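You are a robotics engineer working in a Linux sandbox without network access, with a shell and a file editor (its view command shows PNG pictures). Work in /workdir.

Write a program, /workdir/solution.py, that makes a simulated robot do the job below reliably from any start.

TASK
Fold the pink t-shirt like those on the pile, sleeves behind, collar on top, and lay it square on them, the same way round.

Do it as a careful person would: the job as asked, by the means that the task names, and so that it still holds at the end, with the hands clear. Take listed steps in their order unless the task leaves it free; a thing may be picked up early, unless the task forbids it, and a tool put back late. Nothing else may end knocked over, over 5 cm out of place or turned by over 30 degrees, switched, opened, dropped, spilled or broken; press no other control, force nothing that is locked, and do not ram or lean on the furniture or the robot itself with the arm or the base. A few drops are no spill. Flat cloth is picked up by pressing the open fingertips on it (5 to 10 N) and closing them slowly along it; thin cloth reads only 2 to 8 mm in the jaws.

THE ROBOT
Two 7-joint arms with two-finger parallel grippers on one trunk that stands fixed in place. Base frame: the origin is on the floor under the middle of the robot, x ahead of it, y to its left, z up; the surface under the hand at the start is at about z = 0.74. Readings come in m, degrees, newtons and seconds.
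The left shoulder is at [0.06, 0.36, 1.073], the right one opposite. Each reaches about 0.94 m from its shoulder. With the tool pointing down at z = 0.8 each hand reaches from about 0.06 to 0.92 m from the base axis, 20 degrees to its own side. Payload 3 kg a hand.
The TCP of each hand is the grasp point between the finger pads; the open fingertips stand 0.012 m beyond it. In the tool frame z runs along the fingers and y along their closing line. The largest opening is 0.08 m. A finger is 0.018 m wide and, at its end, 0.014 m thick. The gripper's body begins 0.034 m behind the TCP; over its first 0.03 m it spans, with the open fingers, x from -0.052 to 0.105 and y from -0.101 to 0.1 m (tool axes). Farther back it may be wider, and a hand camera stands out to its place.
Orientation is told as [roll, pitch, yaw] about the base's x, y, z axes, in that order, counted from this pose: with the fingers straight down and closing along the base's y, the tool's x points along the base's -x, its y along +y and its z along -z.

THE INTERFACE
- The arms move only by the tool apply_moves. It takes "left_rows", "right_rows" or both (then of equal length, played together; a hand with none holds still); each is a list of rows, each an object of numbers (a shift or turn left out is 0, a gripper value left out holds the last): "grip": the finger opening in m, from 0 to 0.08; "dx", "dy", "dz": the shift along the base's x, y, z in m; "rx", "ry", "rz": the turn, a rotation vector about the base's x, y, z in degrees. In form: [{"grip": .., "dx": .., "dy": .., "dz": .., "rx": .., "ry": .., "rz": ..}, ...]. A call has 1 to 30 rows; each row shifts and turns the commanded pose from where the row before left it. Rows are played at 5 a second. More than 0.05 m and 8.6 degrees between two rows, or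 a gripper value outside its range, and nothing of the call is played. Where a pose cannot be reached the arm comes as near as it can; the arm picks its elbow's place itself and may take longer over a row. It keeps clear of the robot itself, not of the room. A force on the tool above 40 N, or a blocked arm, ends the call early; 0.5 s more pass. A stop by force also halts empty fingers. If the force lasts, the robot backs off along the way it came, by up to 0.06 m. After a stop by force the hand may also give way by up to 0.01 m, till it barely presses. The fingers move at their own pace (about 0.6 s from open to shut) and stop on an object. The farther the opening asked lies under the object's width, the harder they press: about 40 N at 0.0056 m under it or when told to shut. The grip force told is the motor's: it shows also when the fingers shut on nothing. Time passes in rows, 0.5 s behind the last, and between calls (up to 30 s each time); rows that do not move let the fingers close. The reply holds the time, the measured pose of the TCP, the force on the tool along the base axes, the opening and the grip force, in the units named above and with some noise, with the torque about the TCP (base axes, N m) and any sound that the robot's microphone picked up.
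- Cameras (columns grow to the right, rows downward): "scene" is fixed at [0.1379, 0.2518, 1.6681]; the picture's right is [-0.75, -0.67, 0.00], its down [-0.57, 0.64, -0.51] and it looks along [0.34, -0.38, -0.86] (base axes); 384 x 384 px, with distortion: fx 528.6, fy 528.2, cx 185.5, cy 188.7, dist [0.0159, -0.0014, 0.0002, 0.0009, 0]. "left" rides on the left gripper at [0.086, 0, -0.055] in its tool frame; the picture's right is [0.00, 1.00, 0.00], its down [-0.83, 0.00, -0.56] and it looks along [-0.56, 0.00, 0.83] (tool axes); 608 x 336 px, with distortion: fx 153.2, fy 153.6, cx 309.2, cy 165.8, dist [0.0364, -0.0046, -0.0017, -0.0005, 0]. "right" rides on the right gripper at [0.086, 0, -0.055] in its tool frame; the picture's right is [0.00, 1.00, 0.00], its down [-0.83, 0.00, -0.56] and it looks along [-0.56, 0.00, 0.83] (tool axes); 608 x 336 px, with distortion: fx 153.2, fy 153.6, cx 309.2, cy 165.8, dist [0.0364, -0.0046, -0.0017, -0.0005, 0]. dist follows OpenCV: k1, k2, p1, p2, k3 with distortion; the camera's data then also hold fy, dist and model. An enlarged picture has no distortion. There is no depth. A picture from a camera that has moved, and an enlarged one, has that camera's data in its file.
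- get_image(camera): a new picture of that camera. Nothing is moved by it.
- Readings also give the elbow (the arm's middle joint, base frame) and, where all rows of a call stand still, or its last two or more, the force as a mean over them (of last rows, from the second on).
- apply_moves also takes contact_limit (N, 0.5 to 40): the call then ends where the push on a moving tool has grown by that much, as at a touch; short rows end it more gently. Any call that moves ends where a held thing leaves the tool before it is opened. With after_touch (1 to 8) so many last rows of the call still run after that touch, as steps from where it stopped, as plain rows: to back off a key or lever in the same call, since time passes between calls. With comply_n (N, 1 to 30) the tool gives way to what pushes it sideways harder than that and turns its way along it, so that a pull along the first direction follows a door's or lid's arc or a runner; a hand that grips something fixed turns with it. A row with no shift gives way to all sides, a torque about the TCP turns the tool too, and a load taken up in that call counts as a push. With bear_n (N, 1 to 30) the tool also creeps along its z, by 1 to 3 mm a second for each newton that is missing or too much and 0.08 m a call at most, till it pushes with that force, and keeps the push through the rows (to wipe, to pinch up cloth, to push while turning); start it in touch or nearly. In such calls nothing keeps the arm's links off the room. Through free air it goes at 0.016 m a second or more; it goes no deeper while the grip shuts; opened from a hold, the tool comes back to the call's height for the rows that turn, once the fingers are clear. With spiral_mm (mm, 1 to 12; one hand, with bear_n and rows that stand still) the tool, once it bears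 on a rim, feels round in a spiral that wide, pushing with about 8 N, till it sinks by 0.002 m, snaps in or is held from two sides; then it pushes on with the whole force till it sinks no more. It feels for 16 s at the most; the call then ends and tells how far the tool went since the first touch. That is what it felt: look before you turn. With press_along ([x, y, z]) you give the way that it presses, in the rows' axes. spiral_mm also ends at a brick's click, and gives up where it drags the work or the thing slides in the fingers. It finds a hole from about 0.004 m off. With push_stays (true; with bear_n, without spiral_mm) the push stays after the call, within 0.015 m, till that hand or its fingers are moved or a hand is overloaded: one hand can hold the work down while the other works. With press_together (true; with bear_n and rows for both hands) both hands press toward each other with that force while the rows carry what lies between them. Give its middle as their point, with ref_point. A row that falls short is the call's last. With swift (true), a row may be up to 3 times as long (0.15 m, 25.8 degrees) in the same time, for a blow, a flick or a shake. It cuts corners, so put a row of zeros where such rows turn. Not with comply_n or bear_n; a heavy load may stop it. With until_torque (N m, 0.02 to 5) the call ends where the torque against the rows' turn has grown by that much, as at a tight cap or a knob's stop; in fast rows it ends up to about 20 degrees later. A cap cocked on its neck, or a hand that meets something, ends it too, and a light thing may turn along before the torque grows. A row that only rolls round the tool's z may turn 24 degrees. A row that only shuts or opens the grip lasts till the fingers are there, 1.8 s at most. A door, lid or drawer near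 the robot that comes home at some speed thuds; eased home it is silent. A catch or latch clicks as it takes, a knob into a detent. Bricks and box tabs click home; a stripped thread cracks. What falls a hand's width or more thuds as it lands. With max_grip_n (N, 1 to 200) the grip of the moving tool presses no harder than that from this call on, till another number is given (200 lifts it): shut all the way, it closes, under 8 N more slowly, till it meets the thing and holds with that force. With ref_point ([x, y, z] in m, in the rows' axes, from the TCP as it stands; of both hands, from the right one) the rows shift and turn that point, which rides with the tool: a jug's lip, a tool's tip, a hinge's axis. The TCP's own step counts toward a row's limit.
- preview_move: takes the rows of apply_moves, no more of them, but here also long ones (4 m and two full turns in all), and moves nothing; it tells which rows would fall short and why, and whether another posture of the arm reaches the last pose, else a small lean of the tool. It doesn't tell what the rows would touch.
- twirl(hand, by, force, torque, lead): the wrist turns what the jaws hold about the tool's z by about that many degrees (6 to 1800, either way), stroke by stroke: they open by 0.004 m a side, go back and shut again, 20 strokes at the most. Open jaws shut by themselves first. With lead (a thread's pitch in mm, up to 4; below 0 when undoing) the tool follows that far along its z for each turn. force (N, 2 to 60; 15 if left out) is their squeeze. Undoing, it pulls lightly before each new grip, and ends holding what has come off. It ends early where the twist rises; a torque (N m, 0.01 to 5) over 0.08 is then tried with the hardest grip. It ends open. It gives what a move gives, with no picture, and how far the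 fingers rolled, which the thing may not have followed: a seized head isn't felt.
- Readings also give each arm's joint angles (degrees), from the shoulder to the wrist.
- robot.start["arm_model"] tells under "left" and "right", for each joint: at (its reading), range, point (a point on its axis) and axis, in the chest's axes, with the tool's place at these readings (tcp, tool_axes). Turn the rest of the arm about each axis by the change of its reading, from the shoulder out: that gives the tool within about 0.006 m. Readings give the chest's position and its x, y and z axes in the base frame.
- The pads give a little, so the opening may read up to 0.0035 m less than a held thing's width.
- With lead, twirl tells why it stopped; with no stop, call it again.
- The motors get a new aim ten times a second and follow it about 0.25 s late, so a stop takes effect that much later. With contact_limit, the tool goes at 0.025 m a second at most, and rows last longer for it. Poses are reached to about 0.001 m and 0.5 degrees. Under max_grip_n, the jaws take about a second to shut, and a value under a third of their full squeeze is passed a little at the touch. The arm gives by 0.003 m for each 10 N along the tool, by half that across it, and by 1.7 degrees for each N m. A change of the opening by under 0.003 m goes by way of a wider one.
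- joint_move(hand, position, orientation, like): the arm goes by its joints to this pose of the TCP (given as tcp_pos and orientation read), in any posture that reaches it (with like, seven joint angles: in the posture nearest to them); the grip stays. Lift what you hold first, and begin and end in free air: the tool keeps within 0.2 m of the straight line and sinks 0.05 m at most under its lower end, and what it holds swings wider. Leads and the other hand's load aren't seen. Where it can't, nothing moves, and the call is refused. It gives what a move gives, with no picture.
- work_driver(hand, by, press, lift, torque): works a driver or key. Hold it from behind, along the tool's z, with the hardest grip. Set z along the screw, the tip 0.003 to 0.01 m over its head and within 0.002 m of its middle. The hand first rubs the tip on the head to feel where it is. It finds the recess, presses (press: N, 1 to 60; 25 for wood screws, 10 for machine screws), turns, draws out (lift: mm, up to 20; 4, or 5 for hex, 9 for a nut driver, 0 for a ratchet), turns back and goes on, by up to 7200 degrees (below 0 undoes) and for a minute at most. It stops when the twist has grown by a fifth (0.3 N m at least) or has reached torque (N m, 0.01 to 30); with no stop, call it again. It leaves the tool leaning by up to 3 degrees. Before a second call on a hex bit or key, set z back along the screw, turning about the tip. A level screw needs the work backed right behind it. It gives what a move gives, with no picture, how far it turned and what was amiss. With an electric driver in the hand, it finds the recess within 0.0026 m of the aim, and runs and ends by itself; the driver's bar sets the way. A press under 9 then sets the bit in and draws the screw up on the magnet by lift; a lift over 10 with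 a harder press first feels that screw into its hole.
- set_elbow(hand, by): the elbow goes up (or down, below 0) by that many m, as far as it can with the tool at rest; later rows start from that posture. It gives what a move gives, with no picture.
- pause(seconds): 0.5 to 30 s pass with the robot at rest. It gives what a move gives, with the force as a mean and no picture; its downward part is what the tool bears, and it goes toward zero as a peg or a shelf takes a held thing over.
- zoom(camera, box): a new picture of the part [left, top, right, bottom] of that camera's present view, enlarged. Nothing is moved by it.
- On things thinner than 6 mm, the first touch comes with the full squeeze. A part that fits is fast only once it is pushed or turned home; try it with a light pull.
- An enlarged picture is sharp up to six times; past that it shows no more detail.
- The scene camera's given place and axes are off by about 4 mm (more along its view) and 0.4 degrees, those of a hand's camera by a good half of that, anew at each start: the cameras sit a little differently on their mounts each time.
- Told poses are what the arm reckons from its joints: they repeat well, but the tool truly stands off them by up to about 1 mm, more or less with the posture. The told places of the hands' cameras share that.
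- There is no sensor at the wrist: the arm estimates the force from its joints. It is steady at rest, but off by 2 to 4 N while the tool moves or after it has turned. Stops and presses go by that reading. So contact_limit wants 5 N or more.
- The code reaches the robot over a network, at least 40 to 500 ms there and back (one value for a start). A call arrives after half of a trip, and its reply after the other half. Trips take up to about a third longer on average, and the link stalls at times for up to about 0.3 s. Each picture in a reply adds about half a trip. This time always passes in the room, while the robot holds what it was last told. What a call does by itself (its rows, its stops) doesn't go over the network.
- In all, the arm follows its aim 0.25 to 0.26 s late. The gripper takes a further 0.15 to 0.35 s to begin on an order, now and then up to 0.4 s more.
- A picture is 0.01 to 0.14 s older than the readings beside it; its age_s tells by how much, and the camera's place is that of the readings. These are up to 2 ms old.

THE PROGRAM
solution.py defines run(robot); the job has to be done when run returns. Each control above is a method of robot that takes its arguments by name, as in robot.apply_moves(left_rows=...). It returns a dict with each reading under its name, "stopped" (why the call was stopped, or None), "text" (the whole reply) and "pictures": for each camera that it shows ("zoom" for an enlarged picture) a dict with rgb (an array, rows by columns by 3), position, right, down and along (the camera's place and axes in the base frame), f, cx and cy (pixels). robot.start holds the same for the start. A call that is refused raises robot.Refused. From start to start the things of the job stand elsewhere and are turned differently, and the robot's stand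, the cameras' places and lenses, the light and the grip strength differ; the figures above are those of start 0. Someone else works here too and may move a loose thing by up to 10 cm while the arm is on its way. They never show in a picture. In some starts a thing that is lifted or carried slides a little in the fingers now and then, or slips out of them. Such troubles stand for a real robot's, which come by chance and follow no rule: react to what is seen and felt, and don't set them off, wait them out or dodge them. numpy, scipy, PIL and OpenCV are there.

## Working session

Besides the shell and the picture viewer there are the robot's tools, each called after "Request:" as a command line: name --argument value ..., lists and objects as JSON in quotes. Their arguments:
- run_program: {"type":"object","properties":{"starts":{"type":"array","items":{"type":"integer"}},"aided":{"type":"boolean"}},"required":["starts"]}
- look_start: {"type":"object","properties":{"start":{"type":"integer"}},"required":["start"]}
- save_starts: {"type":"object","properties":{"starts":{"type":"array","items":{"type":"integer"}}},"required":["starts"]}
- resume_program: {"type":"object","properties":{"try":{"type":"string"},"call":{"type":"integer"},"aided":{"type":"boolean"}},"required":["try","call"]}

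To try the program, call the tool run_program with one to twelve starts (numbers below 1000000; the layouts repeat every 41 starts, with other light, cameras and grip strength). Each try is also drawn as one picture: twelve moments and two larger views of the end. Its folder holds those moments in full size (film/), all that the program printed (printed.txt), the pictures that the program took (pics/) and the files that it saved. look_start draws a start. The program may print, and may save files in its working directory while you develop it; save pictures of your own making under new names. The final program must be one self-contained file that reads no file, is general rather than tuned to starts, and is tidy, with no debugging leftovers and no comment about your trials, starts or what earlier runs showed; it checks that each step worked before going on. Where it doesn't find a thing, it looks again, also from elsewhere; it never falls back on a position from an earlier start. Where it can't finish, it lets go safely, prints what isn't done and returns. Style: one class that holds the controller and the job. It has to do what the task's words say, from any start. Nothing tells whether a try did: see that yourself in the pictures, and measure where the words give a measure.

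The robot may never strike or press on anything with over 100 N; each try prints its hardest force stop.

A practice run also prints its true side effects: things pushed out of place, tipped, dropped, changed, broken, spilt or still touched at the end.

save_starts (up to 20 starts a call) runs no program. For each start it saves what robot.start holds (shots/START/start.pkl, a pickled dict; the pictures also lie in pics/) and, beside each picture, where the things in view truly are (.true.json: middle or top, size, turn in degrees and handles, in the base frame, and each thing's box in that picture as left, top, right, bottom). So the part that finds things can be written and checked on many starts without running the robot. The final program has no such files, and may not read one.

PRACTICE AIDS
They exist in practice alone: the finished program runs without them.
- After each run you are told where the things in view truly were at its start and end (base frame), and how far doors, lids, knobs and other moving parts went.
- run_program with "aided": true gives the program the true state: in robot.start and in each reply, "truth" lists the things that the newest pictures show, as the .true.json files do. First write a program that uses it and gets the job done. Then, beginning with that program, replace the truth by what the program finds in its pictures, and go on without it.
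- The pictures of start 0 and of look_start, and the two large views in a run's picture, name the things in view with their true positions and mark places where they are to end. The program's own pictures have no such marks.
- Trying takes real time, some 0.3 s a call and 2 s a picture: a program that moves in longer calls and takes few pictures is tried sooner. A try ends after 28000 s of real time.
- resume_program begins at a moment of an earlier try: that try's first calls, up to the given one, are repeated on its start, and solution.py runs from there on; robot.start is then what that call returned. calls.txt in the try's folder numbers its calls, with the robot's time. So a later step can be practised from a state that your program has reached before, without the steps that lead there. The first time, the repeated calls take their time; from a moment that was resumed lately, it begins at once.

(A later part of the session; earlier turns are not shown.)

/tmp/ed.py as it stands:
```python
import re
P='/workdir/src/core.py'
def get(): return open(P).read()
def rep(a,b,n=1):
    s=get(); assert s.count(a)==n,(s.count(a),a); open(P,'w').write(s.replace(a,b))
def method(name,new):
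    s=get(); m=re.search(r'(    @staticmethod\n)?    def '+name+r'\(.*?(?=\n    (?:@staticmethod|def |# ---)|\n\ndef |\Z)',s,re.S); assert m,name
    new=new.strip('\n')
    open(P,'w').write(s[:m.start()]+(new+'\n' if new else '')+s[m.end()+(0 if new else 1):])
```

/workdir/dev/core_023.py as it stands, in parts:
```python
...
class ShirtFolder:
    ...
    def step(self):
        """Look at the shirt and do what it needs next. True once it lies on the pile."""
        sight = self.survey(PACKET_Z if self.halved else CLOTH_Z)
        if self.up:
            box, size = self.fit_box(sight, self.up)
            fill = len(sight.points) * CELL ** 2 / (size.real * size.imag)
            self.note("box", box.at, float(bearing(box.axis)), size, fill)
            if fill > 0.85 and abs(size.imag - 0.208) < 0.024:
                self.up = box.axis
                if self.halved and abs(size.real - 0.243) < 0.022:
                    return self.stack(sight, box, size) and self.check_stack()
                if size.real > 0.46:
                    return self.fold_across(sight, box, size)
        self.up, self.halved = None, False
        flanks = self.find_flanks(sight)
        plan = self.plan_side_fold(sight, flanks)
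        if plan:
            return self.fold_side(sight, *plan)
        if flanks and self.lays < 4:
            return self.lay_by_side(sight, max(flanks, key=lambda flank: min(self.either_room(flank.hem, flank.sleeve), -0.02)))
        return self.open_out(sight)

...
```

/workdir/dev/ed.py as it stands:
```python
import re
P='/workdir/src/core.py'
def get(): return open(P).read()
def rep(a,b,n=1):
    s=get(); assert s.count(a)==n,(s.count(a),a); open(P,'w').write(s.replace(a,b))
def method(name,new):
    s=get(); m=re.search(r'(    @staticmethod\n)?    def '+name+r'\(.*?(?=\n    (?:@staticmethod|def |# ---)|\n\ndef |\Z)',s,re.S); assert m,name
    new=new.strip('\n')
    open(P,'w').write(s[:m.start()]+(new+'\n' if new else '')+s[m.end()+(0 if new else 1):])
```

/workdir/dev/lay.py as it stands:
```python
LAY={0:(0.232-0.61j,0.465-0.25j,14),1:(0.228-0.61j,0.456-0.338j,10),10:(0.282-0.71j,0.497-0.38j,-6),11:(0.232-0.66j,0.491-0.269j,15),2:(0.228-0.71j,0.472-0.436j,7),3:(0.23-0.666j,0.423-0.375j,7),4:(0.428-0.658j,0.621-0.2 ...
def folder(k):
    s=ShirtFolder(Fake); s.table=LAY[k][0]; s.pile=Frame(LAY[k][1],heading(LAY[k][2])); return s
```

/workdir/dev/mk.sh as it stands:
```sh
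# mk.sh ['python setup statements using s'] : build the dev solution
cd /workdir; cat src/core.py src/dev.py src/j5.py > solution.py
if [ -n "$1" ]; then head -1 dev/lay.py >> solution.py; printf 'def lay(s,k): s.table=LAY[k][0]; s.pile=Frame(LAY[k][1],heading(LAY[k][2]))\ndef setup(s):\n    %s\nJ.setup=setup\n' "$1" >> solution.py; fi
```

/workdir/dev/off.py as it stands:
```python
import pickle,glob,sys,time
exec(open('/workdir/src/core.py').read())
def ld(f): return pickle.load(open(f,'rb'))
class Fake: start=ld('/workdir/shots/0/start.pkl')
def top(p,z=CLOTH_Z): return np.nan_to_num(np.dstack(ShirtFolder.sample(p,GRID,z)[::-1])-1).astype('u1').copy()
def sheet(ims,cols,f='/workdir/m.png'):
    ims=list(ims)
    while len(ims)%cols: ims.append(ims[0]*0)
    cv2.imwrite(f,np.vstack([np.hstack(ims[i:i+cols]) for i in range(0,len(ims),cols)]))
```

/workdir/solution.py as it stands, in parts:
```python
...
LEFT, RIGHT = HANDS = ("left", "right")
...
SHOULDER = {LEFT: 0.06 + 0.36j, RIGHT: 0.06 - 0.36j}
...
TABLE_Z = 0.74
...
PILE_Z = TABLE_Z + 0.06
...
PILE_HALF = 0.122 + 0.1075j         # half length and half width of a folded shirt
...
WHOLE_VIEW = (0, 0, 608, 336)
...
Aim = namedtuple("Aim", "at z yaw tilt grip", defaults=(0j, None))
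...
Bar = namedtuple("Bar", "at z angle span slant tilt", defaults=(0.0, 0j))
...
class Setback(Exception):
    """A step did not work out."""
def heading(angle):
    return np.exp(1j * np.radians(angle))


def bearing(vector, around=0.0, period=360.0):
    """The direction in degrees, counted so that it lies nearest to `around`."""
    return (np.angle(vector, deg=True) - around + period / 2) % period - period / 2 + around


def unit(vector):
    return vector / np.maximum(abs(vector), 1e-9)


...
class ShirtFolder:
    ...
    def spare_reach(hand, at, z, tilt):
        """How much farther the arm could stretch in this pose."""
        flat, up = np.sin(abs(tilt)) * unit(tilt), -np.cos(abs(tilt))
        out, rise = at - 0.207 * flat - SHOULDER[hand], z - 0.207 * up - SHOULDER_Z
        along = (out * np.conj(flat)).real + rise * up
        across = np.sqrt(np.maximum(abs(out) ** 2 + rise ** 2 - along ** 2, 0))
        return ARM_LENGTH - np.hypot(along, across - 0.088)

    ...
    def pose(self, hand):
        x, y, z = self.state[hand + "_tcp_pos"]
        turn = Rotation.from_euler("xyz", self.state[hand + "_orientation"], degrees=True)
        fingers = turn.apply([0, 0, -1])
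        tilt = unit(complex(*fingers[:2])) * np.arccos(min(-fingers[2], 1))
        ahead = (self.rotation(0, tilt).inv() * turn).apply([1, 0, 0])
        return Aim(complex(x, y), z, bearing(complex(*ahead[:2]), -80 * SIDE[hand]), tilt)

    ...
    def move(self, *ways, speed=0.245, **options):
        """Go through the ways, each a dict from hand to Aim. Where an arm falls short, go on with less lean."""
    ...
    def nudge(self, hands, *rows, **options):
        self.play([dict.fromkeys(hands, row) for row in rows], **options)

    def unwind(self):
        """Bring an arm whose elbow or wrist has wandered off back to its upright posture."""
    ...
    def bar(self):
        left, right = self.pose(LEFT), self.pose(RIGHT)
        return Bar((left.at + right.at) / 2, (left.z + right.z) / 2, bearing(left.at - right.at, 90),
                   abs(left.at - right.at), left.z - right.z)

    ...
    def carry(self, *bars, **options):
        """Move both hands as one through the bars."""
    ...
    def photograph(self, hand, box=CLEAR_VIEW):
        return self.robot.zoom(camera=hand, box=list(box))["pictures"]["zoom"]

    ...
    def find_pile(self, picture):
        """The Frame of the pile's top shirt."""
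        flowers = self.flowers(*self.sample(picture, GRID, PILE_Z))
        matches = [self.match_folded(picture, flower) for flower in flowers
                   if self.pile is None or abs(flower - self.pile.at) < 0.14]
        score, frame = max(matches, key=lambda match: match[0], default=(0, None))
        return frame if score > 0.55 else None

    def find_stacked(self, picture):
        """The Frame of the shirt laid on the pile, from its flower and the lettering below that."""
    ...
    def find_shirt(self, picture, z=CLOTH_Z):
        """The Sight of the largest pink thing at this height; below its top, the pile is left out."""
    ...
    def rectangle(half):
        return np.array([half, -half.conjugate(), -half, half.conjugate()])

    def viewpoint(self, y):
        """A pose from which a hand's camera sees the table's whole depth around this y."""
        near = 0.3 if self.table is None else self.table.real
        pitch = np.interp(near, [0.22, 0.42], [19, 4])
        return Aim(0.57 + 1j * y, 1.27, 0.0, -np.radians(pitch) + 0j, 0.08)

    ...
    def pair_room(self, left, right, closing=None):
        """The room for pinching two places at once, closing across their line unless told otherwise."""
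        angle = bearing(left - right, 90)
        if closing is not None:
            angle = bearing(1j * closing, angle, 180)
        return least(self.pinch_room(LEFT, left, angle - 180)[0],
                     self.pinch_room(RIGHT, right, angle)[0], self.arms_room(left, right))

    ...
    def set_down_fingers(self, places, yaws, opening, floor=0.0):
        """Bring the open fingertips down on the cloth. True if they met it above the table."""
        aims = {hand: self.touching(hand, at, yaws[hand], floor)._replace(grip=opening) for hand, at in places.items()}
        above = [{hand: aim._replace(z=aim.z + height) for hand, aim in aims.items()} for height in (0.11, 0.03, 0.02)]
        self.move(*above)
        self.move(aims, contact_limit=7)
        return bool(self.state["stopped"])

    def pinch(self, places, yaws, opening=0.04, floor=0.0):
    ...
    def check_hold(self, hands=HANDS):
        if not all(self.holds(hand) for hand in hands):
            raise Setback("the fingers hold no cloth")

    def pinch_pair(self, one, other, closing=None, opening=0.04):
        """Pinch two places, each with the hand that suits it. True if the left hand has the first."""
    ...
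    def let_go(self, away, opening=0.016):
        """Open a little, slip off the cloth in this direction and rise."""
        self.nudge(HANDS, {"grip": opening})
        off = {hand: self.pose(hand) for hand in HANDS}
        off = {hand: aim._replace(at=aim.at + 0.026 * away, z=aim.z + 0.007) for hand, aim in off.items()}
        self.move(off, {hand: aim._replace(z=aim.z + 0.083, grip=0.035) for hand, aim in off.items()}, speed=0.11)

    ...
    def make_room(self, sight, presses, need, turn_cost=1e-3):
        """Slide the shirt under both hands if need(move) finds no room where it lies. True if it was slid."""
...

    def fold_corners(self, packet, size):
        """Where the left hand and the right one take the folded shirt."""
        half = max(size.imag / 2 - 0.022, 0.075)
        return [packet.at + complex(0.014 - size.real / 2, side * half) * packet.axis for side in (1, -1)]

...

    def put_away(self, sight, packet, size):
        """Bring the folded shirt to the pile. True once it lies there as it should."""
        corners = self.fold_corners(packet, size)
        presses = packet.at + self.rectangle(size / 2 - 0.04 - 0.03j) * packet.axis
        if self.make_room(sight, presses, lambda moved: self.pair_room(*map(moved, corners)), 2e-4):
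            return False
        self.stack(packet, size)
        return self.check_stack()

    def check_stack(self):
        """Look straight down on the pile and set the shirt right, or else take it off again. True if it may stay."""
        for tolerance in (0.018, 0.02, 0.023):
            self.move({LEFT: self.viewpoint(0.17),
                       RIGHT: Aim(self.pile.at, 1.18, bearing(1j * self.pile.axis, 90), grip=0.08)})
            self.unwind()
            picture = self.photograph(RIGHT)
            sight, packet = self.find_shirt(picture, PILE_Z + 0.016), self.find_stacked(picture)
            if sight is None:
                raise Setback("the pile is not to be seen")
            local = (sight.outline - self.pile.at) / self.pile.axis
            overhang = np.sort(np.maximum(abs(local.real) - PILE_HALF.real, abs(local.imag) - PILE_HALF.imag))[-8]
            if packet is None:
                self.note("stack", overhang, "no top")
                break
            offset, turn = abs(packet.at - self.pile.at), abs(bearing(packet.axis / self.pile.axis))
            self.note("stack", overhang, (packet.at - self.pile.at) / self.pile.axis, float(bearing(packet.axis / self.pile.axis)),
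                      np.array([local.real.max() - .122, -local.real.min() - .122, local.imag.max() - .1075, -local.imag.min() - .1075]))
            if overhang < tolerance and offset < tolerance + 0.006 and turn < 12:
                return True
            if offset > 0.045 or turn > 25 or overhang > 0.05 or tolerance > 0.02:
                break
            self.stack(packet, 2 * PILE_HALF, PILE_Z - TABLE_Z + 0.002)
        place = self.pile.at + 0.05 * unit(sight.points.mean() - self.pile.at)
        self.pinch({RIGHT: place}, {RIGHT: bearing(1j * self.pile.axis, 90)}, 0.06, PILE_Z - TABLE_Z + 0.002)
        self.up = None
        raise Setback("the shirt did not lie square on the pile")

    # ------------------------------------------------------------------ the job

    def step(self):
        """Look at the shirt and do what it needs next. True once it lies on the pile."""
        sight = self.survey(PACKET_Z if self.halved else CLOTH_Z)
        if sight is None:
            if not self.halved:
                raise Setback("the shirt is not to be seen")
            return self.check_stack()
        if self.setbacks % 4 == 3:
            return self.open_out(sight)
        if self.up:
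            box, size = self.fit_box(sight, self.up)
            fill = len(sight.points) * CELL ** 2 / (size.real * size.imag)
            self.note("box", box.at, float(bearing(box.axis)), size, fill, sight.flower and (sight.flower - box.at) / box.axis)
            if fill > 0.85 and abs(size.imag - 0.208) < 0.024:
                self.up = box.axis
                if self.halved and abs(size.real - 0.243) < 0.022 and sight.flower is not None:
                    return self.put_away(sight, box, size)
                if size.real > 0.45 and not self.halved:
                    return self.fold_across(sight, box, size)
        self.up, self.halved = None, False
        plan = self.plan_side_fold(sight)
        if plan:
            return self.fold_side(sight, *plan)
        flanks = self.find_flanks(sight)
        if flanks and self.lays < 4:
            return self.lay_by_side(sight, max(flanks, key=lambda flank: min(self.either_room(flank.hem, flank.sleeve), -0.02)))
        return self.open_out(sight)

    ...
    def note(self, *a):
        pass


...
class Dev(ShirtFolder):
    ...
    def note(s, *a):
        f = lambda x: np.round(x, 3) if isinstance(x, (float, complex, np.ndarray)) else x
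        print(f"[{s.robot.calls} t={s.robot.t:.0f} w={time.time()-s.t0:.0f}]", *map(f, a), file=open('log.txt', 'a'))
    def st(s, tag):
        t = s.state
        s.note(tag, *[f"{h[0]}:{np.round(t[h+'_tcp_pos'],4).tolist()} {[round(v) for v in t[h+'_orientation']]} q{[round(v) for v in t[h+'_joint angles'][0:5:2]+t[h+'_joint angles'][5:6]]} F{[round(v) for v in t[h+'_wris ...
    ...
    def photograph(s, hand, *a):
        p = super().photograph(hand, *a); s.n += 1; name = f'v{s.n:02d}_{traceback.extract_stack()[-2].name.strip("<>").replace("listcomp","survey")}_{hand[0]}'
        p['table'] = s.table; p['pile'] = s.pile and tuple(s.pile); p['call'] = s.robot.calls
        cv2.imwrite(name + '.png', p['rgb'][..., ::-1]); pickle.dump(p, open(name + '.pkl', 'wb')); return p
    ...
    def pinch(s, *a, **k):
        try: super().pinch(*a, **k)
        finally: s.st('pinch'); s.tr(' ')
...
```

```bash
cd /workdir && cat > /tmp/p8.py <<'E'
exec(open('/workdir/dev/ed.py').read())
method('fold_corners','')
method('put_away','')
method('stack','''
    def over_pile(self, span, along, height, lean, aside=0.0):
        """The Bar over the pile, drawn at least this far aside, and farther where the left hand would not reach."""
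        asides = aside + np.arange(0, 0.25, 0.002)
        places = self.pile.at + along * self.pile.axis + asides * unit(SHOULDER[LEFT] - self.pile.at)
        lefts = places + 0.5j * span * self.pile.axis
        pick = np.argmax(self.spare_reach(LEFT, lefts, PILE_Z + height, 1.05 * unit(lefts - SHOULDER[LEFT])) > 0)
        return asides[pick], Bar(places[pick], PILE_Z + height, bearing(1j * self.pile.axis, 90), span,
                                 tilt=np.radians(lean) * self.pile.axis)

    def stack(self, sight, packet, size):
        """Lift the folded shirt by its fold and lay it on the pile, collar first. True if it then lies well."""
        half = max(size.imag / 2 - 0.026, 0.075)
        corners = [packet.at + complex(0.014 - size.real / 2, side * half) * packet.axis for side in (1, -1)]
        presses = packet.at + self.rectangle(size / 2 - 0.04 - 0.03j) * packet.axis
        if self.make_room(sight, presses, lambda moved: self.pair_room(*map(moved, corners)), 2e-4):
            return False
        self.pinch_pair(*corners, opening=0.05)
        start, length = self.bar(), size.real - 0.032
        self.carry(*(start._replace(at=start.at + 0.6 * length * (1 - np.cos(angle)) * packet.axis,
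                                    z=start.z + length * np.sin(angle)) for angle in np.radians([20, 40, 60])),
                   start._replace(at=start.at + 0.4 * length * packet.axis, z=PILE_Z + length + 0.06), speed=0.15)
        self.check_hold()
        far = size.real / 2 - 0.002
        self.carry(self.over_pile(start.span, far + 0.04, length + 0.06, 0)[1], speed=0.15)
        self.check_hold()
        pile = self.find_pile(self.photograph(RIGHT, WHOLE_VIEW))
        if pile and abs(pile.at - self.pile.at) + 0.1 * abs(pile.axis - self.pile.axis) > 0.025:
            self.note("PILE MOVED", pile)
            self.pile = pile
        aside = self.over_pile(start.span, far, length - 0.008, 0)[0]
        self.note("aside", aside, "pile now", pile and (pile.at - self.pile.at) / self.pile.axis)
        slope = [(length + 0.04, length + 0.005, 0), (length, length - 0.008, 0), (0.08, 0.08, 15), (0.03, 0.042, 25),
                 (0, 0.03, 25)]
        self.carry(*(self.over_pile(start.span, far - length + back, height, lean, aside)[1]
                     for back, height, lean in slope), speed=0.1)
        self.check_hold()
        self.let_go(-self.pile.axis, 0.03)
        return self.check_stack()

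    def straighten(self, packet):
        """Slide the shirt on the pile into place under the spread fingers of the right hand."""
        shift, turn = self.pile.at - packet.at, bearing(self.pile.axis / packet.axis)
        lead, yaw = unit(shift) * min(abs(shift), 0.06), bearing(shift, 60, 180)
        self.set_down_fingers({RIGHT: packet.at + lead}, {RIGHT: yaw}, 0.08, PILE_Z - TABLE_Z + 0.002)
        self.nudge([RIGHT], {}, {}, {}, bear_n=4)
        self.st("press")
        aim = self.pose(RIGHT)
        self.move({RIGHT: aim._replace(at=self.pile.at + lead * heading(turn), yaw=aim.yaw + turn)}, speed=0.05, bear_n=4)
        self.st("slid")
        self.nudge([RIGHT], {"dz": 0.03}, {"dz": 0.045})
''')
method('check_stack','''
    def check_stack(self):
        """Look straight down on the pile and set the shirt right, or else take it off again. True if it may stay."""
        for tolerance in (0.004, 0.014, 0.018, 0.023):
            self.move({LEFT: self.viewpoint(0.17),
                       RIGHT: Aim(self.pile.at, 1.18, bearing(1j * self.pile.axis, 90), grip=0.08)})
            self.unwind()
            picture = self.photograph(RIGHT)
            sight, packet = self.find_shirt(picture, PILE_Z + 0.016), self.find_stacked(picture)
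            if sight is None:
                raise Setback("the pile is not to be seen")
            local = (sight.outline - self.pile.at) / self.pile.axis
            overhang = np.sort(np.maximum(abs(local.real) - PILE_HALF.real, abs(local.imag) - PILE_HALF.imag))[-8]
            if packet is None:
                self.note("stack", overhang, "no top")
                break
            offset, turn = abs(packet.at - self.pile.at), abs(bearing(packet.axis / self.pile.axis))
            self.note("stack", overhang, (packet.at - self.pile.at) / self.pile.axis, float(bearing(packet.axis / self.pile.axis)),
                      np.array([local.real.max() - .122, -local.real.min() - .122, local.imag.max() - .1075, -local.imag.min() - .1075]))
            if overhang < tolerance and offset < tolerance + 0.004 and turn < 10:
                return True
            if offset > 0.16 or turn > 35 or overhang > offset + 0.04 or tolerance > 0.02:
                break
            self.straighten(packet)
        place = self.pile.at + 0.05 * unit(sight.points.mean() - self.pile.at)
        self.pinch({RIGHT: place}, {RIGHT: bearing(1j * self.pile.axis, 90)}, 0.06, PILE_Z - TABLE_Z + 0.002)
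        self.up = None
        raise Setback("the shirt did not lie square on the pile")
''')
rep("return self.put_away(sight, box, size)","return self.stack(sight, box, size)")
E
python /tmp/p8.py;  bash dev/mk.sh 's.limit=170'; sed -i 's/abs(size.real - 0.243) < 0.022/abs(size.real - 0.243) < 0.032/' solution.py; d=runs/023_start8; python dev/fake.py $d/v03*r.pkl $d/v{01,04,06,08,10,12}*l.pkl runs/026_start8/v03*l.pkl runs/026_start8/v05*l.pkl | grep -v "pinch l" | tail -6 | cut -c1-120; bash dev/mk.sh 's.limit=225';  sed -i 's/abs(size.real - 0.243) < 0.022/abs(size.real - 0.243) < 0.032/' solution.py
```

```text
[102 t=183 w=5] stack 0.003 (-0.031+0.013j) 2.774 [-0.019 -0.001  0.004 -0.015]
[105 t=190 w=5] press l:[0.57,0.17,1.27] [0,4,0] q[2,0,0,49] F[0,0,0] o=0.08 r:[0.721,-0.4205,0.8153] [0,0,1] q[15,5,0,5
[106 t=191 w=5] slid l:[0.57,0.17,1.27] [0,4,0] q[2,0,0,49] F[0,0,0] o=0.08 r:[0.7542,-0.4216,0.8153] [0,0,-2] q[15,5,0,
[109 t=196 w=5] stack 0.003 (-0.031+0.013j) 2.774 [-0.019 -0.001  0.004 -0.015]
[112 t=200 w=5] SETBACK the shirt did not lie square on the pile
The shirt is not folded and stacked: the shirt did not lie square on the pile
```

Request:
run_program --starts '[0,1,2,4,5,6,7,8,10,11,16,17]' --aided true

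```text
start 0: the program ran to its end; ended at 244 s after 99 calls; force stops 0; side effects: none; picture: runs/027_start0/film.png
truly, at the start (base frame, m): pink t-shirt middle [0.51, 0.083, 0.765], its own corners (two of the hem, then the upper outer ends) [[0.428, 0.056, 0.742], [0.518, 0.051, 0.754], [0.459, 0.171, 0.741], [0.517, 0.008, 0.741]], the middle of its top edge [0.547, 0.186, 0.743], 19% lying open; folded pink t-shirt middle [0.464, -0.249, 0.792], turned -76.0 degrees; folded pink t-shirt middle [0.47, -0.249, 0.771], turned -75.0 degrees; folded pink t-shirt middle [0.475, -0.242, 0.75], turned -78.0 degrees
truly, at the end (base frame, m): pink t-shirt middle [0.667, 0.11, 0.747], its own corners (two of the hem, then the upper outer ends) [[0.768, 0.387, 0.749], [0.625, 0.165, 0.742], [0.726, -0.149, 0.759], [0.475, 0.257, 0.747]], the middle of its top edge [0.535, -0.015, 0.742], 61% lying open; folded pink t-shirt middle [0.464, -0.249, 0.792], turned -76.0 degrees; folded pink t-shirt middle [0.47, -0.249, 0.771], turned -75.0 degrees; folded pink t-shirt middle [0.475, -0.242, 0.75], turned -78.0 degrees
The shirt is not folded and stacked: the shirt would not fold neatly

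start 1: the program ran to its end; ended at 263 s after 93 calls; force stops 0; side effects: none; picture: runs/027_start1/film.png
truly, at the start (base frame, m): pink t-shirt middle [0.474, 0.058, 0.765], its own corners (two of the hem, then the upper outer ends) [[0.396, 0.022, 0.742], [0.486, 0.027, 0.754], [0.412, 0.139, 0.741], [0.49, -0.015, 0.741]], the middle of its top edge [0.498, 0.165, 0.743], 19% lying open; folded pink t-shirt middle [0.459, -0.338, 0.792], turned -80.0 degrees; folded pink t-shirt middle [0.465, -0.338, 0.771], turned -79.0 degrees; folded pink t-shirt middle [0.47, -0.331, 0.75], turned -82.0 degrees
truly, at the end (base frame, m): pink t-shirt middle [0.714, 0.082, 0.751], its own corners (two of the hem, then the upper outer ends) [[0.741, 0.384, 0.742], [0.592, 0.207, 0.742], [0.734, -0.153, 0.743], [0.581, 0.126, 0.748]], the middle of its top edge [0.714, -0.089, 0.763], 41% lying open; folded pink t-shirt middle [0.459, -0.338, 0.792], turned -80.0 degrees; folded pink t-shirt middle [0.465, -0.338, 0.771], turned -79.0 degrees; folded pink t-shirt middle [0.47, -0.331, 0.75], turned -82.0 degrees
The shirt is not folded and stacked: the shirt would not fold neatly

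start 2: the program ran to its end; ended at 196 s after 88 calls; force stops 0; side effects: none; picture: runs/027_start2/film.png
truly, at the start (base frame, m): pink t-shirt middle [0.449, -0.088, 0.765], its own corners (two of the hem, then the upper outer ends) [[0.365, -0.072, 0.742], [0.441, -0.12, 0.754], [0.446, 0.014, 0.741], [0.42, -0.157, 0.741]], the middle of its top edge [0.531, -0.015, 0.743], 19% lying open; folded pink t-shirt middle [0.475, -0.436, 0.792], turned -83.0 degrees; folded pink t-shirt middle [0.481, -0.436, 0.771], turned -82.0 degrees; folded pink t-shirt middle [0.486, -0.431, 0.75], turned -85.0 degrees
truly, at the end (base frame, m): pink t-shirt middle [0.48, -0.433, 0.814], its own corners (two of the hem, then the upper outer ends) [[0.58, -0.423, 0.809], [0.586, -0.46, 0.808], [0.524, -0.418, 0.818], [0.48, -0.367, 0.816]], the middle of its top edge [0.599, -0.417, 0.806], 28% lying open; folded pink t-shirt middle [0.475, -0.436, 0.792], turned -83.0 degrees; folded pink t-shirt middle [0.482, -0.437, 0.771], turned -82.0 degrees; folded pink t-shirt middle [0.487, -0.431, 0.75], turned -85.0 degrees

start 4: the program ran to its end; ended at 227 s after 112 calls; force stops 1, the hardest at 49 N; side effects: none; picture: runs/027_start4/film.png
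truly, at the start (base frame, m): pink t-shirt middle [0.683, 0.035, 0.765], its own corners (two of the hem, then the upper outer ends) [[0.598, 0.023, 0.742], [0.686, 0.002, 0.754], [0.647, 0.13, 0.741], [0.678, -0.04, 0.741]], the middle of its top edge [0.737, 0.131, 0.743], 19% lying open; folded pink t-shirt middle [0.621, -0.265, 0.792], turned -68.0 degrees; folded pink t-shirt middle [0.628, -0.271, 0.771], turned -67.0 degrees; folded pink t-shirt middle [0.631, -0.262, 0.75], turned -70.0 degrees
truly, at the end (base frame, m): pink t-shirt middle [0.751, 0.101, 0.748], its own corners (two of the hem, then the upper outer ends) [[0.644, 0.118, 0.753], [0.749, 0.366, 0.742], [0.536, 0.219, 0.747], [0.874, -0.151, 0.741]], the middle of its top edge [0.657, -0.039, 0.742], 58% lying open; folded pink t-shirt middle [0.621, -0.265, 0.792], turned -68.0 degrees; folded pink t-shirt middle [0.628, -0.271, 0.771], turned -67.0 degrees; folded pink t-shirt middle [0.631, -0.262, 0.75], turned -70.0 degrees
The shirt is not folded and stacked: the fingers hold no cloth

start 5: the program ran to its end; ended at 235 s after 96 calls; force stops 0; side effects: none; picture: runs/027_start5/film.png
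truly, at the start (base frame, m): pink t-shirt middle [0.565, 0.033, 0.765], its own corners (two of the hem, then the upper outer ends) [[0.482, 0.011, 0.742], [0.571, 0.001, 0.754], [0.518, 0.124, 0.741], [0.568, -0.042, 0.741]], the middle of its top edge [0.607, 0.134, 0.743], 19% lying open; folded pink t-shirt middle [0.561, -0.294, 0.792], turned -70.0 degrees; folded pink t-shirt middle [0.568, -0.299, 0.771], turned -69.0 degrees; folded pink t-shirt middle [0.571, -0.289, 0.75], turned -71.0 degrees
truly, at the end (base frame, m): pink t-shirt middle [0.463, 0.215, 0.747], its own corners (two of the hem, then the upper outer ends) [[0.445, 0.464, 0.757], [0.48, 0.437, 0.755], [0.416, 0.08, 0.761], [0.505, 0.118, 0.748]], the middle of its top edge [0.457, 0.007, 0.742], 49% lying open; folded pink t-shirt middle [0.561, -0.294, 0.792], turned -70.0 degrees; folded pink t-shirt middle [0.571, -0.289, 0.75], turned -71.0 degrees; folded pink t-shirt middle [0.568, -0.299, 0.771], turned -69.0 degrees
The shirt is not folded and stacked: the shirt would not fold neatly

start 6: the program ran to its end; ended at 258 s after 107 calls; force stops 0; side effects: none; picture: runs/027_start6/film.png
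truly, at the start (base frame, m): pink t-shirt middle [0.636, -0.014, 0.765], its own corners (two of the hem, then the upper outer ends) [[0.55, -0.018, 0.742], [0.635, -0.047, 0.754], [0.61, 0.084, 0.741], [0.623, -0.088, 0.741]], the middle of its top edge [0.699, 0.075, 0.743], 19% lying open; folded pink t-shirt middle [0.704, -0.287, 0.792], turned -62.0 degrees; folded pink t-shirt middle [0.709, -0.292, 0.771], turned -61.0 degrees; folded pink t-shirt middle [0.712, -0.284, 0.75], turned -64.0 degrees
truly, at the end (base frame, m): pink t-shirt middle [0.689, 0.086, 0.747], its own corners (two of the hem, then the upper outer ends) [[0.803, 0.361, 0.751], [0.65, 0.141, 0.742], [0.761, -0.101, 0.771], [0.481, 0.226, 0.744]], the middle of its top edge [0.552, -0.047, 0.742], 64% lying open; folded pink t-shirt middle [0.704, -0.287, 0.792], turned -62.0 degrees; folded pink t-shirt middle [0.709, -0.292, 0.771], turned -61.0 degrees; folded pink t-shirt middle [0.712, -0.284, 0.75], turned -64.0 degrees
The shirt is not folded and stacked: the shirt would not fold neatly

start 7: the program ran to its end; ended at 260 s after 103 calls; force stops 0; side effects: none; picture: runs/027_start7/film.png
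truly, at the start (base frame, m): pink t-shirt middle [0.408, 0.096, 0.765], its own corners (two of the hem, then the upper outer ends) [[0.324, 0.077, 0.742], [0.413, 0.063, 0.754], [0.364, 0.188, 0.741], [0.408, 0.021, 0.741]], the middle of its top edge [0.453, 0.196, 0.743], 19% lying open; folded pink t-shirt middle [0.41, -0.244, 0.792], turned -104.0 degrees; folded pink t-shirt middle [0.41, -0.259, 0.771], turned -103.0 degrees; folded pink t-shirt middle [0.417, -0.252, 0.75], turned -105.0 degrees
truly, at the end (base frame, m): pink t-shirt middle [0.407, -0.254, 0.814], its own corners (two of the hem, then the upper outer ends) [[0.524, -0.286, 0.811], [0.477, -0.302, 0.816], [0.42, -0.296, 0.811], [0.462, -0.161, 0.813]], the middle of its top edge [0.518, -0.282, 0.818], 28% lying open; folded pink t-shirt middle [0.413, -0.245, 0.792], turned -104.0 degrees; folded pink t-shirt middle [0.413, -0.26, 0.771], turned -103.0 degrees; folded pink t-shirt middle [0.419, -0.253, 0.75], turned -105.0 degrees

start 8: the program ran to its end; ended at 251 s after 108 calls; force stops 0; side effects: none; picture: runs/027_start8/film.png
truly, at the start (base frame, m): pink t-shirt middle [0.621, -0.025, 0.765], its own corners (two of the hem, then the upper outer ends) [[0.535, -0.027, 0.742], [0.619, -0.058, 0.754], [0.597, 0.074, 0.741], [0.606, -0.099, 0.741]], the middle of its top edge [0.686, 0.063, 0.743], 19% lying open; folded pink t-shirt middle [0.72, -0.419, 0.792], turned -66.0 degrees; folded pink t-shirt middle [0.726, -0.424, 0.771], turned -65.0 degrees; folded pink t-shirt middle [0.729, -0.416, 0.75], turned -67.0 degrees
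truly, at the end (base frame, m): pink t-shirt middle [0.643, 0.164, 0.782], its own corners (two of the hem, then the upper outer ends) [[0.69, 0.154, 0.741], [0.604, 0.093, 0.742], [0.655, 0.164, 0.791], [0.605, 0.222, 0.747]], the middle of its top edge [0.695, 0.19, 0.761], 14% lying open
The shirt is not folded and stacked: the trailing shirt is not to be seen

start 10: the program ran to its end; ended at 225 s after 97 calls; force stops 0; side effects: none; picture: runs/027_start10/film.png
truly, at the start (base frame, m): pink t-shirt middle [0.517, -0.093, 0.765], its own corners (two of the hem, then the upper outer ends) [[0.433, -0.077, 0.742], [0.509, -0.125, 0.754], [0.515, 0.009, 0.741], [0.488, -0.162, 0.741]], the middle of its top edge [0.599, -0.02, 0.743], 19% lying open; folded pink t-shirt middle [0.496, -0.379, 0.792], turned -96.0 degrees; folded pink t-shirt middle [0.497, -0.39, 0.771], turned -95.0 degrees; folded pink t-shirt middle [0.503, -0.387, 0.75], turned -98.0 degrees
truly, at the end (base frame, m): pink t-shirt middle [0.575, 0.095, 0.745], its own corners (two of the hem, then the upper outer ends) [[0.686, -0.176, 0.744], [0.394, -0.114, 0.743], [0.344, 0.255, 0.747], [0.838, 0.126, 0.751]], the middle of its top edge [0.614, 0.29, 0.742], 88% lying open; folded pink t-shirt middle [0.496, -0.379, 0.792], turned -96.0 degrees; folded pink t-shirt middle [0.503, -0.387, 0.75], turned -98.0 degrees; folded pink t-shirt middle [0.497, -0.39, 0.771], turned -95.0 degrees
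The shirt is not folded and stacked: the shirt would not fold neatly

start 11: the program ran to its end; ended at 268 s after 115 calls; force stops 0; side effects: none; picture: runs/027_start11/film.png
truly, at the start (base frame, m): pink t-shirt middle [0.506, -0.038, 0.765], its own corners (two of the hem, then the upper outer ends) [[0.421, -0.03, 0.742], [0.501, -0.07, 0.754], [0.494, 0.064, 0.741], [0.484, -0.109, 0.741]], the middle of its top edge [0.581, 0.043, 0.743], 19% lying open; folded pink t-shirt middle [0.494, -0.271, 0.792], turned -74.0 degrees; folded pink t-shirt middle [0.5, -0.272, 0.771], turned -73.0 degrees; folded pink t-shirt middle [0.504, -0.264, 0.75], turned -76.0 degrees
truly, at the end (base frame, m): pink t-shirt middle [0.695, 0.12, 0.748], its own corners (two of the hem, then the upper outer ends) [[0.778, 0.402, 0.743], [0.67, 0.169, 0.749], [0.818, -0.083, 0.753], [0.484, 0.233, 0.742]], the middle of its top edge [0.584, -0.027, 0.742], 61% lying open; folded pink t-shirt middle [0.494, -0.271, 0.792], turned -74.0 degrees; folded pink t-shirt middle [0.5, -0.272, 0.771], turned -73.0 degrees; folded pink t-shirt middle [0.504, -0.264, 0.75], turned -76.0 degrees
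The shirt is not folded and stacked: the shirt would not fold neatly

start 16: the program ran to its end; ended at 266 s after 109 calls; force stops 0; side effects: none; picture: runs/027_start16/film.png
truly, at the start (base frame, m): pink t-shirt middle [0.634, 0.033, 0.765], its own corners (two of the hem, then the upper outer ends) [[0.554, 0.064, 0.742], [0.62, 0.003, 0.754], [0.65, 0.134, 0.741], [0.592, -0.029, 0.741]], the middle of its top edge [0.728, 0.089, 0.743], 19% lying open; folded pink t-shirt middle [0.632, -0.379, 0.792], turned -86.0 degrees; folded pink t-shirt middle [0.639, -0.382, 0.771], turned -85.0 degrees; folded pink t-shirt middle [0.644, -0.377, 0.75], turned -88.0 degrees
truly, at the end (base frame, m): pink t-shirt middle [0.692, 0.145, 0.746], its own corners (two of the hem, then the upper outer ends) [[0.611, 0.09, 0.742], [0.776, -0.143, 0.742], [0.461, 0.042, 0.746], [0.83, 0.408, 0.745]], the middle of its top edge [0.573, 0.295, 0.742], 69% lying open; folded pink t-shirt middle [0.632, -0.379, 0.792], turned -86.0 degrees; folded pink t-shirt middle [0.639, -0.382, 0.771], turned -85.0 degrees; folded pink t-shirt middle [0.644, -0.377, 0.75], turned -88.0 degrees
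The shirt is not folded and stacked: the shirt would not fold neatly

start 17: the program ran to its end; ended at 217 s after 87 calls; force stops 0; side effects: none; picture: runs/027_start17/film.png
truly, at the start (base frame, m): pink t-shirt middle [0.6, 0.016, 0.765], its own corners (two of the hem, then the upper outer ends) [[0.521, 0.049, 0.742], [0.585, -0.014, 0.754], [0.619, 0.116, 0.741], [0.557, -0.045, 0.741]], the middle of its top edge [0.696, 0.07, 0.743], 19% lying open; folded pink t-shirt middle [0.656, -0.258, 0.792], turned -82.0 degrees; folded pink t-shirt middle [0.662, -0.258, 0.771], turned -80.0 degrees; folded pink t-shirt middle [0.667, -0.251, 0.75], turned -83.0 degrees
truly, at the end (base frame, m): pink t-shirt middle [0.672, -0.258, 0.813], its own corners (two of the hem, then the upper outer ends) [[0.789, -0.238, 0.8], [0.781, -0.275, 0.809], [0.701, -0.245, 0.818], [0.694, -0.212, 0.811]], the middle of its top edge [0.783, -0.235, 0.81], 27% lying open; folded pink t-shirt middle [0.653, -0.258, 0.792], turned -82.0 degrees; folded pink t-shirt middle [0.662, -0.258, 0.771], turned -80.0 degrees; folded pink t-shirt middle [0.667, -0.251, 0.75], turned -83.0 degrees
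```

```bash
cd /workdir; cat > dev/lg.sh <<'E'
# compact log: lg.sh run [starts...]
r=$1; shift; ks="$@"; [ -z "$ks" ] && ks=$(ls -d runs/${r}_* | sed 's/.*start//' | sort -n)
for k in $ks; do echo -n "== $k: "; grep -v " OC \| l:\[\|survey v\|force on the tool changed\|hanging\|taut\|] need\|j) 0.7.. None" runs/${r}_start$k/log.txt | sed 's/^\[[0-9]* t=\([0-9]*\) w=[0-9]*\]/\1/; s/; the commanded.*//; s/stopped in //; s/the arm was //; s/out of reach, approached as far as the arm can//; s/ span .*//; s/ room .* stroke//; s/ False//; s/ None//; s/box ([^)]*)/box/; s/\(pull [0-9.]*\).*/\1/; s/ pile now.*//; s/\b0\././g; s/[()]//g' | grep -v "SETBACK row" | cut -c1-130 | tr '\n' '|'; echo; done
E
bash dev/lg.sh 027
```

```text
== 0: 43 lay .87+.15j 90 -1 .47|65 lay .4+.25j 80 1.0 .43|80 match .944 1, -1 .006 63.0|104 match .914 -1, .006 66.0|104 edge .001 .123|104 slide -.112+.06j .0 .025 .01|119 match .914 -1, .006 66.0|119 edge .001 .125|133 lay .71+.13j 65 -1.0 .41|146 match .903 1, -1 .009 78.0|158 lay .71+.13j 65 -1.0 .41|173 match .895 1, -1 .015 75.0|185 lay .71+.13j 65 -1.0 .41|200 match .893 1, -1 .012 76.5|234 lay .84+.13j 85 -1 .47|
== 1: 43 lay .84+.15j 85 -1 .47|75 lay .37+.27j 65 1.0 .45|90 match .94 1, -1 .006 49.5|115 match .926 -1, .006 51.0|115 faults [-.02 -.064j -.011+.001j]|132 lay .64+.03j 35 -1.0 .41|149 match .859 1, -1 .011 48.0|163 lay .64+.03j 35 -1.0 .41|179 match .885 1, -1 .011 48.0|194 lay .64+.03j 35 -1.0 .41|216 match .878 1, -1 .011 48.0|253 lay .84+.13j 85 -1 .47|
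== 2: 35 lay .87+.03j 90 -1 .47|57 lay .37+.17j 65 1.0 .45|70 match .941 1, -1 .004 48.0|90 box 47.926 .482+.34j .804|90 match .947 -1, .004 49.5|90 edge .002 .104|109 box 47.62 .479+.203j .929|109 slide -.025-.08j 127.5 .023 .01|129 box 174.257 .482+.203j .93|138 pull .0|149 box -5.931 .232+.209j .94 -.007-.016j|165 aside .0|184 stack .011 -.011+.004j 2.49 [ .015 -.011  .     .011]|196 stack .013 -.004+.002j -.503 [ .018 -.013 -.001  .012]|
== 4: 32 lay .91+.15j 100 -1 .45|44 slide -.012+.02j .0 .025 .01|67 lay .43+.23j 90 1.0 .41|80 match .94 1, -1 .005 75.0|92 SETBACK the fingers hold no cloth|94 STOP row 1 left hand: the force on the tool passed its limit at 49 N the readings are from after the  []|98 box 78.217 .471+.457j .76|98 match .909 1, -1 .005 79.5|98 faults [.007-.032j .052-.068j]|98 slide .06j .0 .02 -.008|111 match .891 1, -1 .006 87.0|127 lay .83+.13j 75 -1.0 .47|142 match .922 1, -1 .008 90.0|142 slide .025+.02j .0 .024 .01|154 box 102.259 .5+.494j .66|154 match .911 1, -1 .008 88.5|166 SETBACK the fingers hold no cloth|173 box 99.936 .483+.477j .7|173 match .908 1, -1 .008 93.0|173 faults [.003-.06j  .044-.039j]|173 slide -.05+.12j -22.5 .021 -.02|217 lay .9+.15j 100 -1 .45|
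== 5: 36 lay .85+.13j 85 -1 .47|80 lay .85+.13j 85 -1 .47|129 lay .84+.15j 85 -1 .47|162 lay .39+.29j 75 1.0 .53|180 match .917 1, -1 .007 -91.5|198 match .911 1, .005 -93.0|198 edge .002 .098|198 slide -.125+0j .0 .025 .01|215 match .921 1, .006 -93.0|215 edge .001 .102|
== 6: 33 lay .86+.09j 85 -1 .47|61 lay .44+.23j 90 1.0 .41|75 match .933 1, -1 .005 72.0|75 faults [.009-.05j  .001-.041j]|92 lay .44+.23j 90 1.0 .41|107 match .924 1, -1 .005 75.0|107 faults [.005-.06j  .003-.046j]|107 slide -.025+.08j .0 .02 -.027|121 match .888 1, -1 .006 81.0|135 lay .83+.15j 75 -1.0 .41|150 match .903 1, -1 .008 88.5|177 match .85 -1, .007 90.0|177 slide -.062+.02j .0 .025 .01|202 lay .83+.15j 75 -1.0 .41|216 match .921 1, -1 .009 87.0|250 lay .86+.09j 85 -1 .47|
== 7: 42 lay .83+.17j 85 -1 .47|72 lay .35+.33j 70 1.0 .47|93 match .951 1, -1 .008 52.5|114 match .934 -1, .008 54.0|114 edge .003 .113|141 box 52.477 .473+.216j .905|141 slide .025-.2j 105.0 .018 .01|166 box 157.44 .473+.215j .917|175 pull .0|189 box -21.166 .236+.217j .946 .014+.005j|206 aside .0|219 stack .023 -.014+.002j -3.522 [ .005  .004 -.004  .023]|234 stack .021 -.006+.002j -3.783 [ .008 -.002 -.004  .022]|247 stack .022 -.005+.002j -4.245 [ .009 -.003 -.005  .022]|259 stack .021 -.005+.002j -3.786 [ .009 -.002 -.004  .022]|
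== 8: 37 lay .85+.09j 85 -1 .47|62 lay .44+.09j 90 1.0 .47|76 match .936 1, -1 .006 73.5|94 match .939 -1, .005 75.0|94 edge .001 .107|94 slide -.075+.12j 7.5 .025 .01|109 match .93 -1, .006 82.5|109 edge .001 .113|128 box 81.589 .489+.211j .908|128 slide .138-.22j 90.0 .025 .01|146 box 171.189 .499+.215j .896|158 pull .12|171 box -2.473 .247+.218j .939 .007-.001j|190 aside .06|204 stack .018 no top|214 SETBACK the shirt did not lie square on the pile|242 SETBACK the trailing shirt is not to be seen|
== 10: 32 lay .86+.03j 85 -1 .47|61 lay .41+.05j 90 1.0 .49|77 match .949 1, -1 .006 72.0|100 match .926 -1, .005 73.5|100 faults [-.021-.05j  -.005+.002j]|100 slide -.062+.08j .0 .025 .01|114 match .857 -1, .004 73.5|126 lay .75-.01j 65 -1.0 .45|139 match .933 1, -1 .008 76.5|139 slide -.05+.02j .0 .025 .01|154 box 79.649 .482+.474j .698|154 match .922 1, -1 .009 75.0|166 lay .75-.01j 65 -1.0 .45|180 match .893 1, -1 .011 79.5|180 slide .04j -22.5 .025 .01|196 match .837 1, -1 .01 69.0|211 lay .75-.01j 65 -1.0 .45|
== 11: 33 lay .85+.09j 85 -1 .47|61 lay .41+.23j 80 1.0 .41|75 match .951 1, -1 .006 64.5|99 match .912 -1, .005 69.0|99 faults [-.023-.068j -.017-.004j]|99 slide -.1+.04j .0 .025 .01|127 lay .73+.11j 70 -1.0 .41|141 match .89 1, -1 .006 81.0|141 slide -.025+.02j .0 .025 .01|154 match .866 1, -1 .007 81.0|168 lay .73+.11j 70 -1.0 .41|182 match .895 1, -1 .006 81.0|182 slide -.025+.02j .0 .025 .01|195 match .878 1, -1 .006 82.5|209 lay .73+.11j 70 -1.0 .41|225 match .879 1, -1 .011 81.0|258 lay .86+.11j 90 -1 .45|
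== 16: 36 lay .85+.11j 85 -1 .47|62 lay .44+.15j 90 1.0 .45|76 match .944 1, -1 .004 73.5|104 match .93 -1, .004 78.0|104 faults [-.021-.054j -.007+.003j]|104 slide -.062+.04j .0 .025 .01|119 match .844 -1, .009 72.0|132 lay .79+.07j 65 -1.0 .45|146 match .876 1, -1 .019 81.0|146 slide -.025+.16j .0 .025 -.029|161 match .848 -1, .018 91.5|176 lay .79+.07j 65 -1.0 .45|191 match .913 1, -1 .008 81.0|191 faults [-.002-.023j  .056-.032j]|207 lay .44+.15j 90 1.0 .45|222 match .856 1, -1 .016 79.5|256 lay .85+.09j 85 -1 .47|
== 17: 38 lay .84+.15j 85 -1 .47|64 lay .41+.27j 85 1.0 .45|80 match .953 1, -1 .005 66.0|102 match .943 -1, .005 69.0|102 edge .003 .108|127 box 67.236 .471+.208j .922|127 slide .038-.12j 97.5 .02 .01|148 box 163.953 .478+.209j .916|160 pull .04|173 box -14.406 .232+.206j .957 .006+.01j|192 aside .0|205 stack .015 -.01+.025j 3.346 [ .015 -.004  .015 -.004]|217 stack .013 -.001+.01j -2.897 [ .014 -.004  .011  .001]|
```

```bash
cd /workdir && python dev/big.py 6 0.62 0.0028 runs/027_start{0,1,10,11,16,6,4}/v{06,08}*l.pkl runs/027_start5/v{04,07,10}*l.pkl runs/027_start4/v10*l.pkl
```

```text
(no output)
```

View /workdir/m.png

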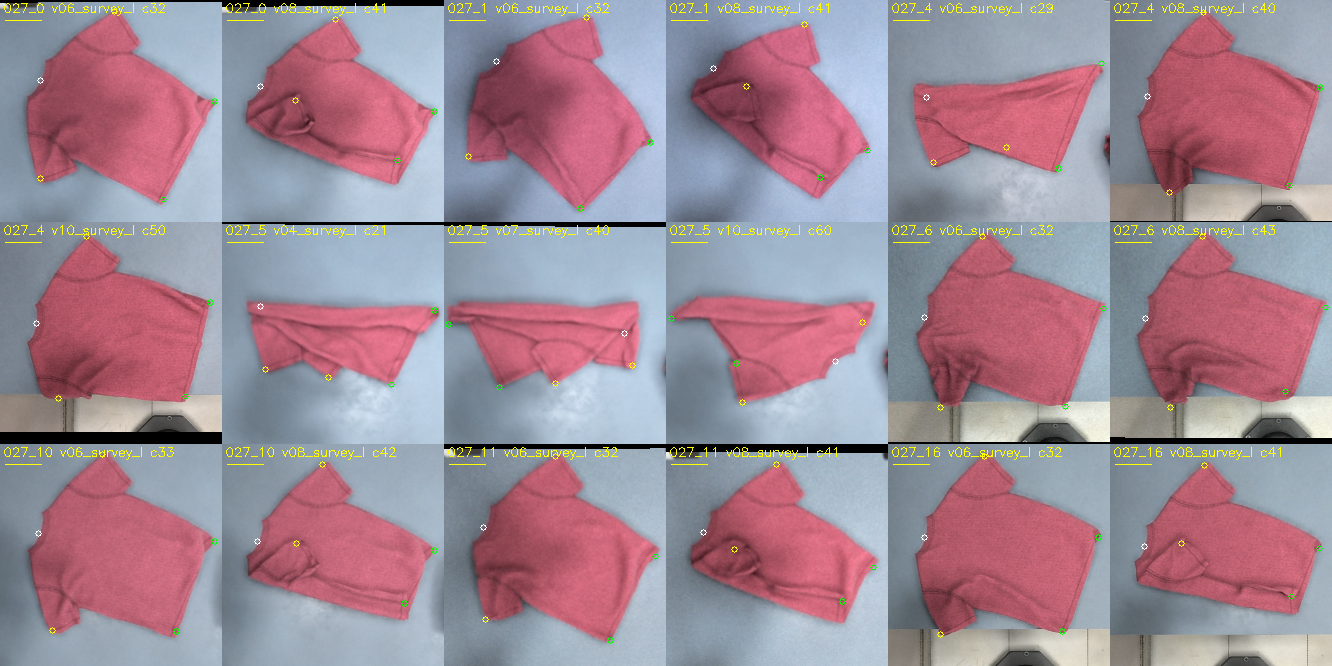

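```bash
cd /workdir && python dev/big.py 6 0.62 0.0028 runs/027_start0/v{12,14}*l.pkl runs/027_start1/v10*l.pkl runs/027_start10/v12*l.pkl runs/027_start11/v12*l.pkl runs/027_start16/v12*l.pkl; cp m.png m1.png; python dev/big.py 6 0.444 0.002 $(for f in runs/027_*/*check_stack*.pkl; do echo $f@0.815; done) runs/027_start2/v14*l.pkl runs/027_start7/v14*l.pkl runs/027_start8/v16*l.pkl; python -c "
import cv2,numpy as np
cv2.imwrite('m.png',np.vstack([cv2.imread('m1.png'),cv2.imread('m.png')]))"
```

```text
(no output)
```

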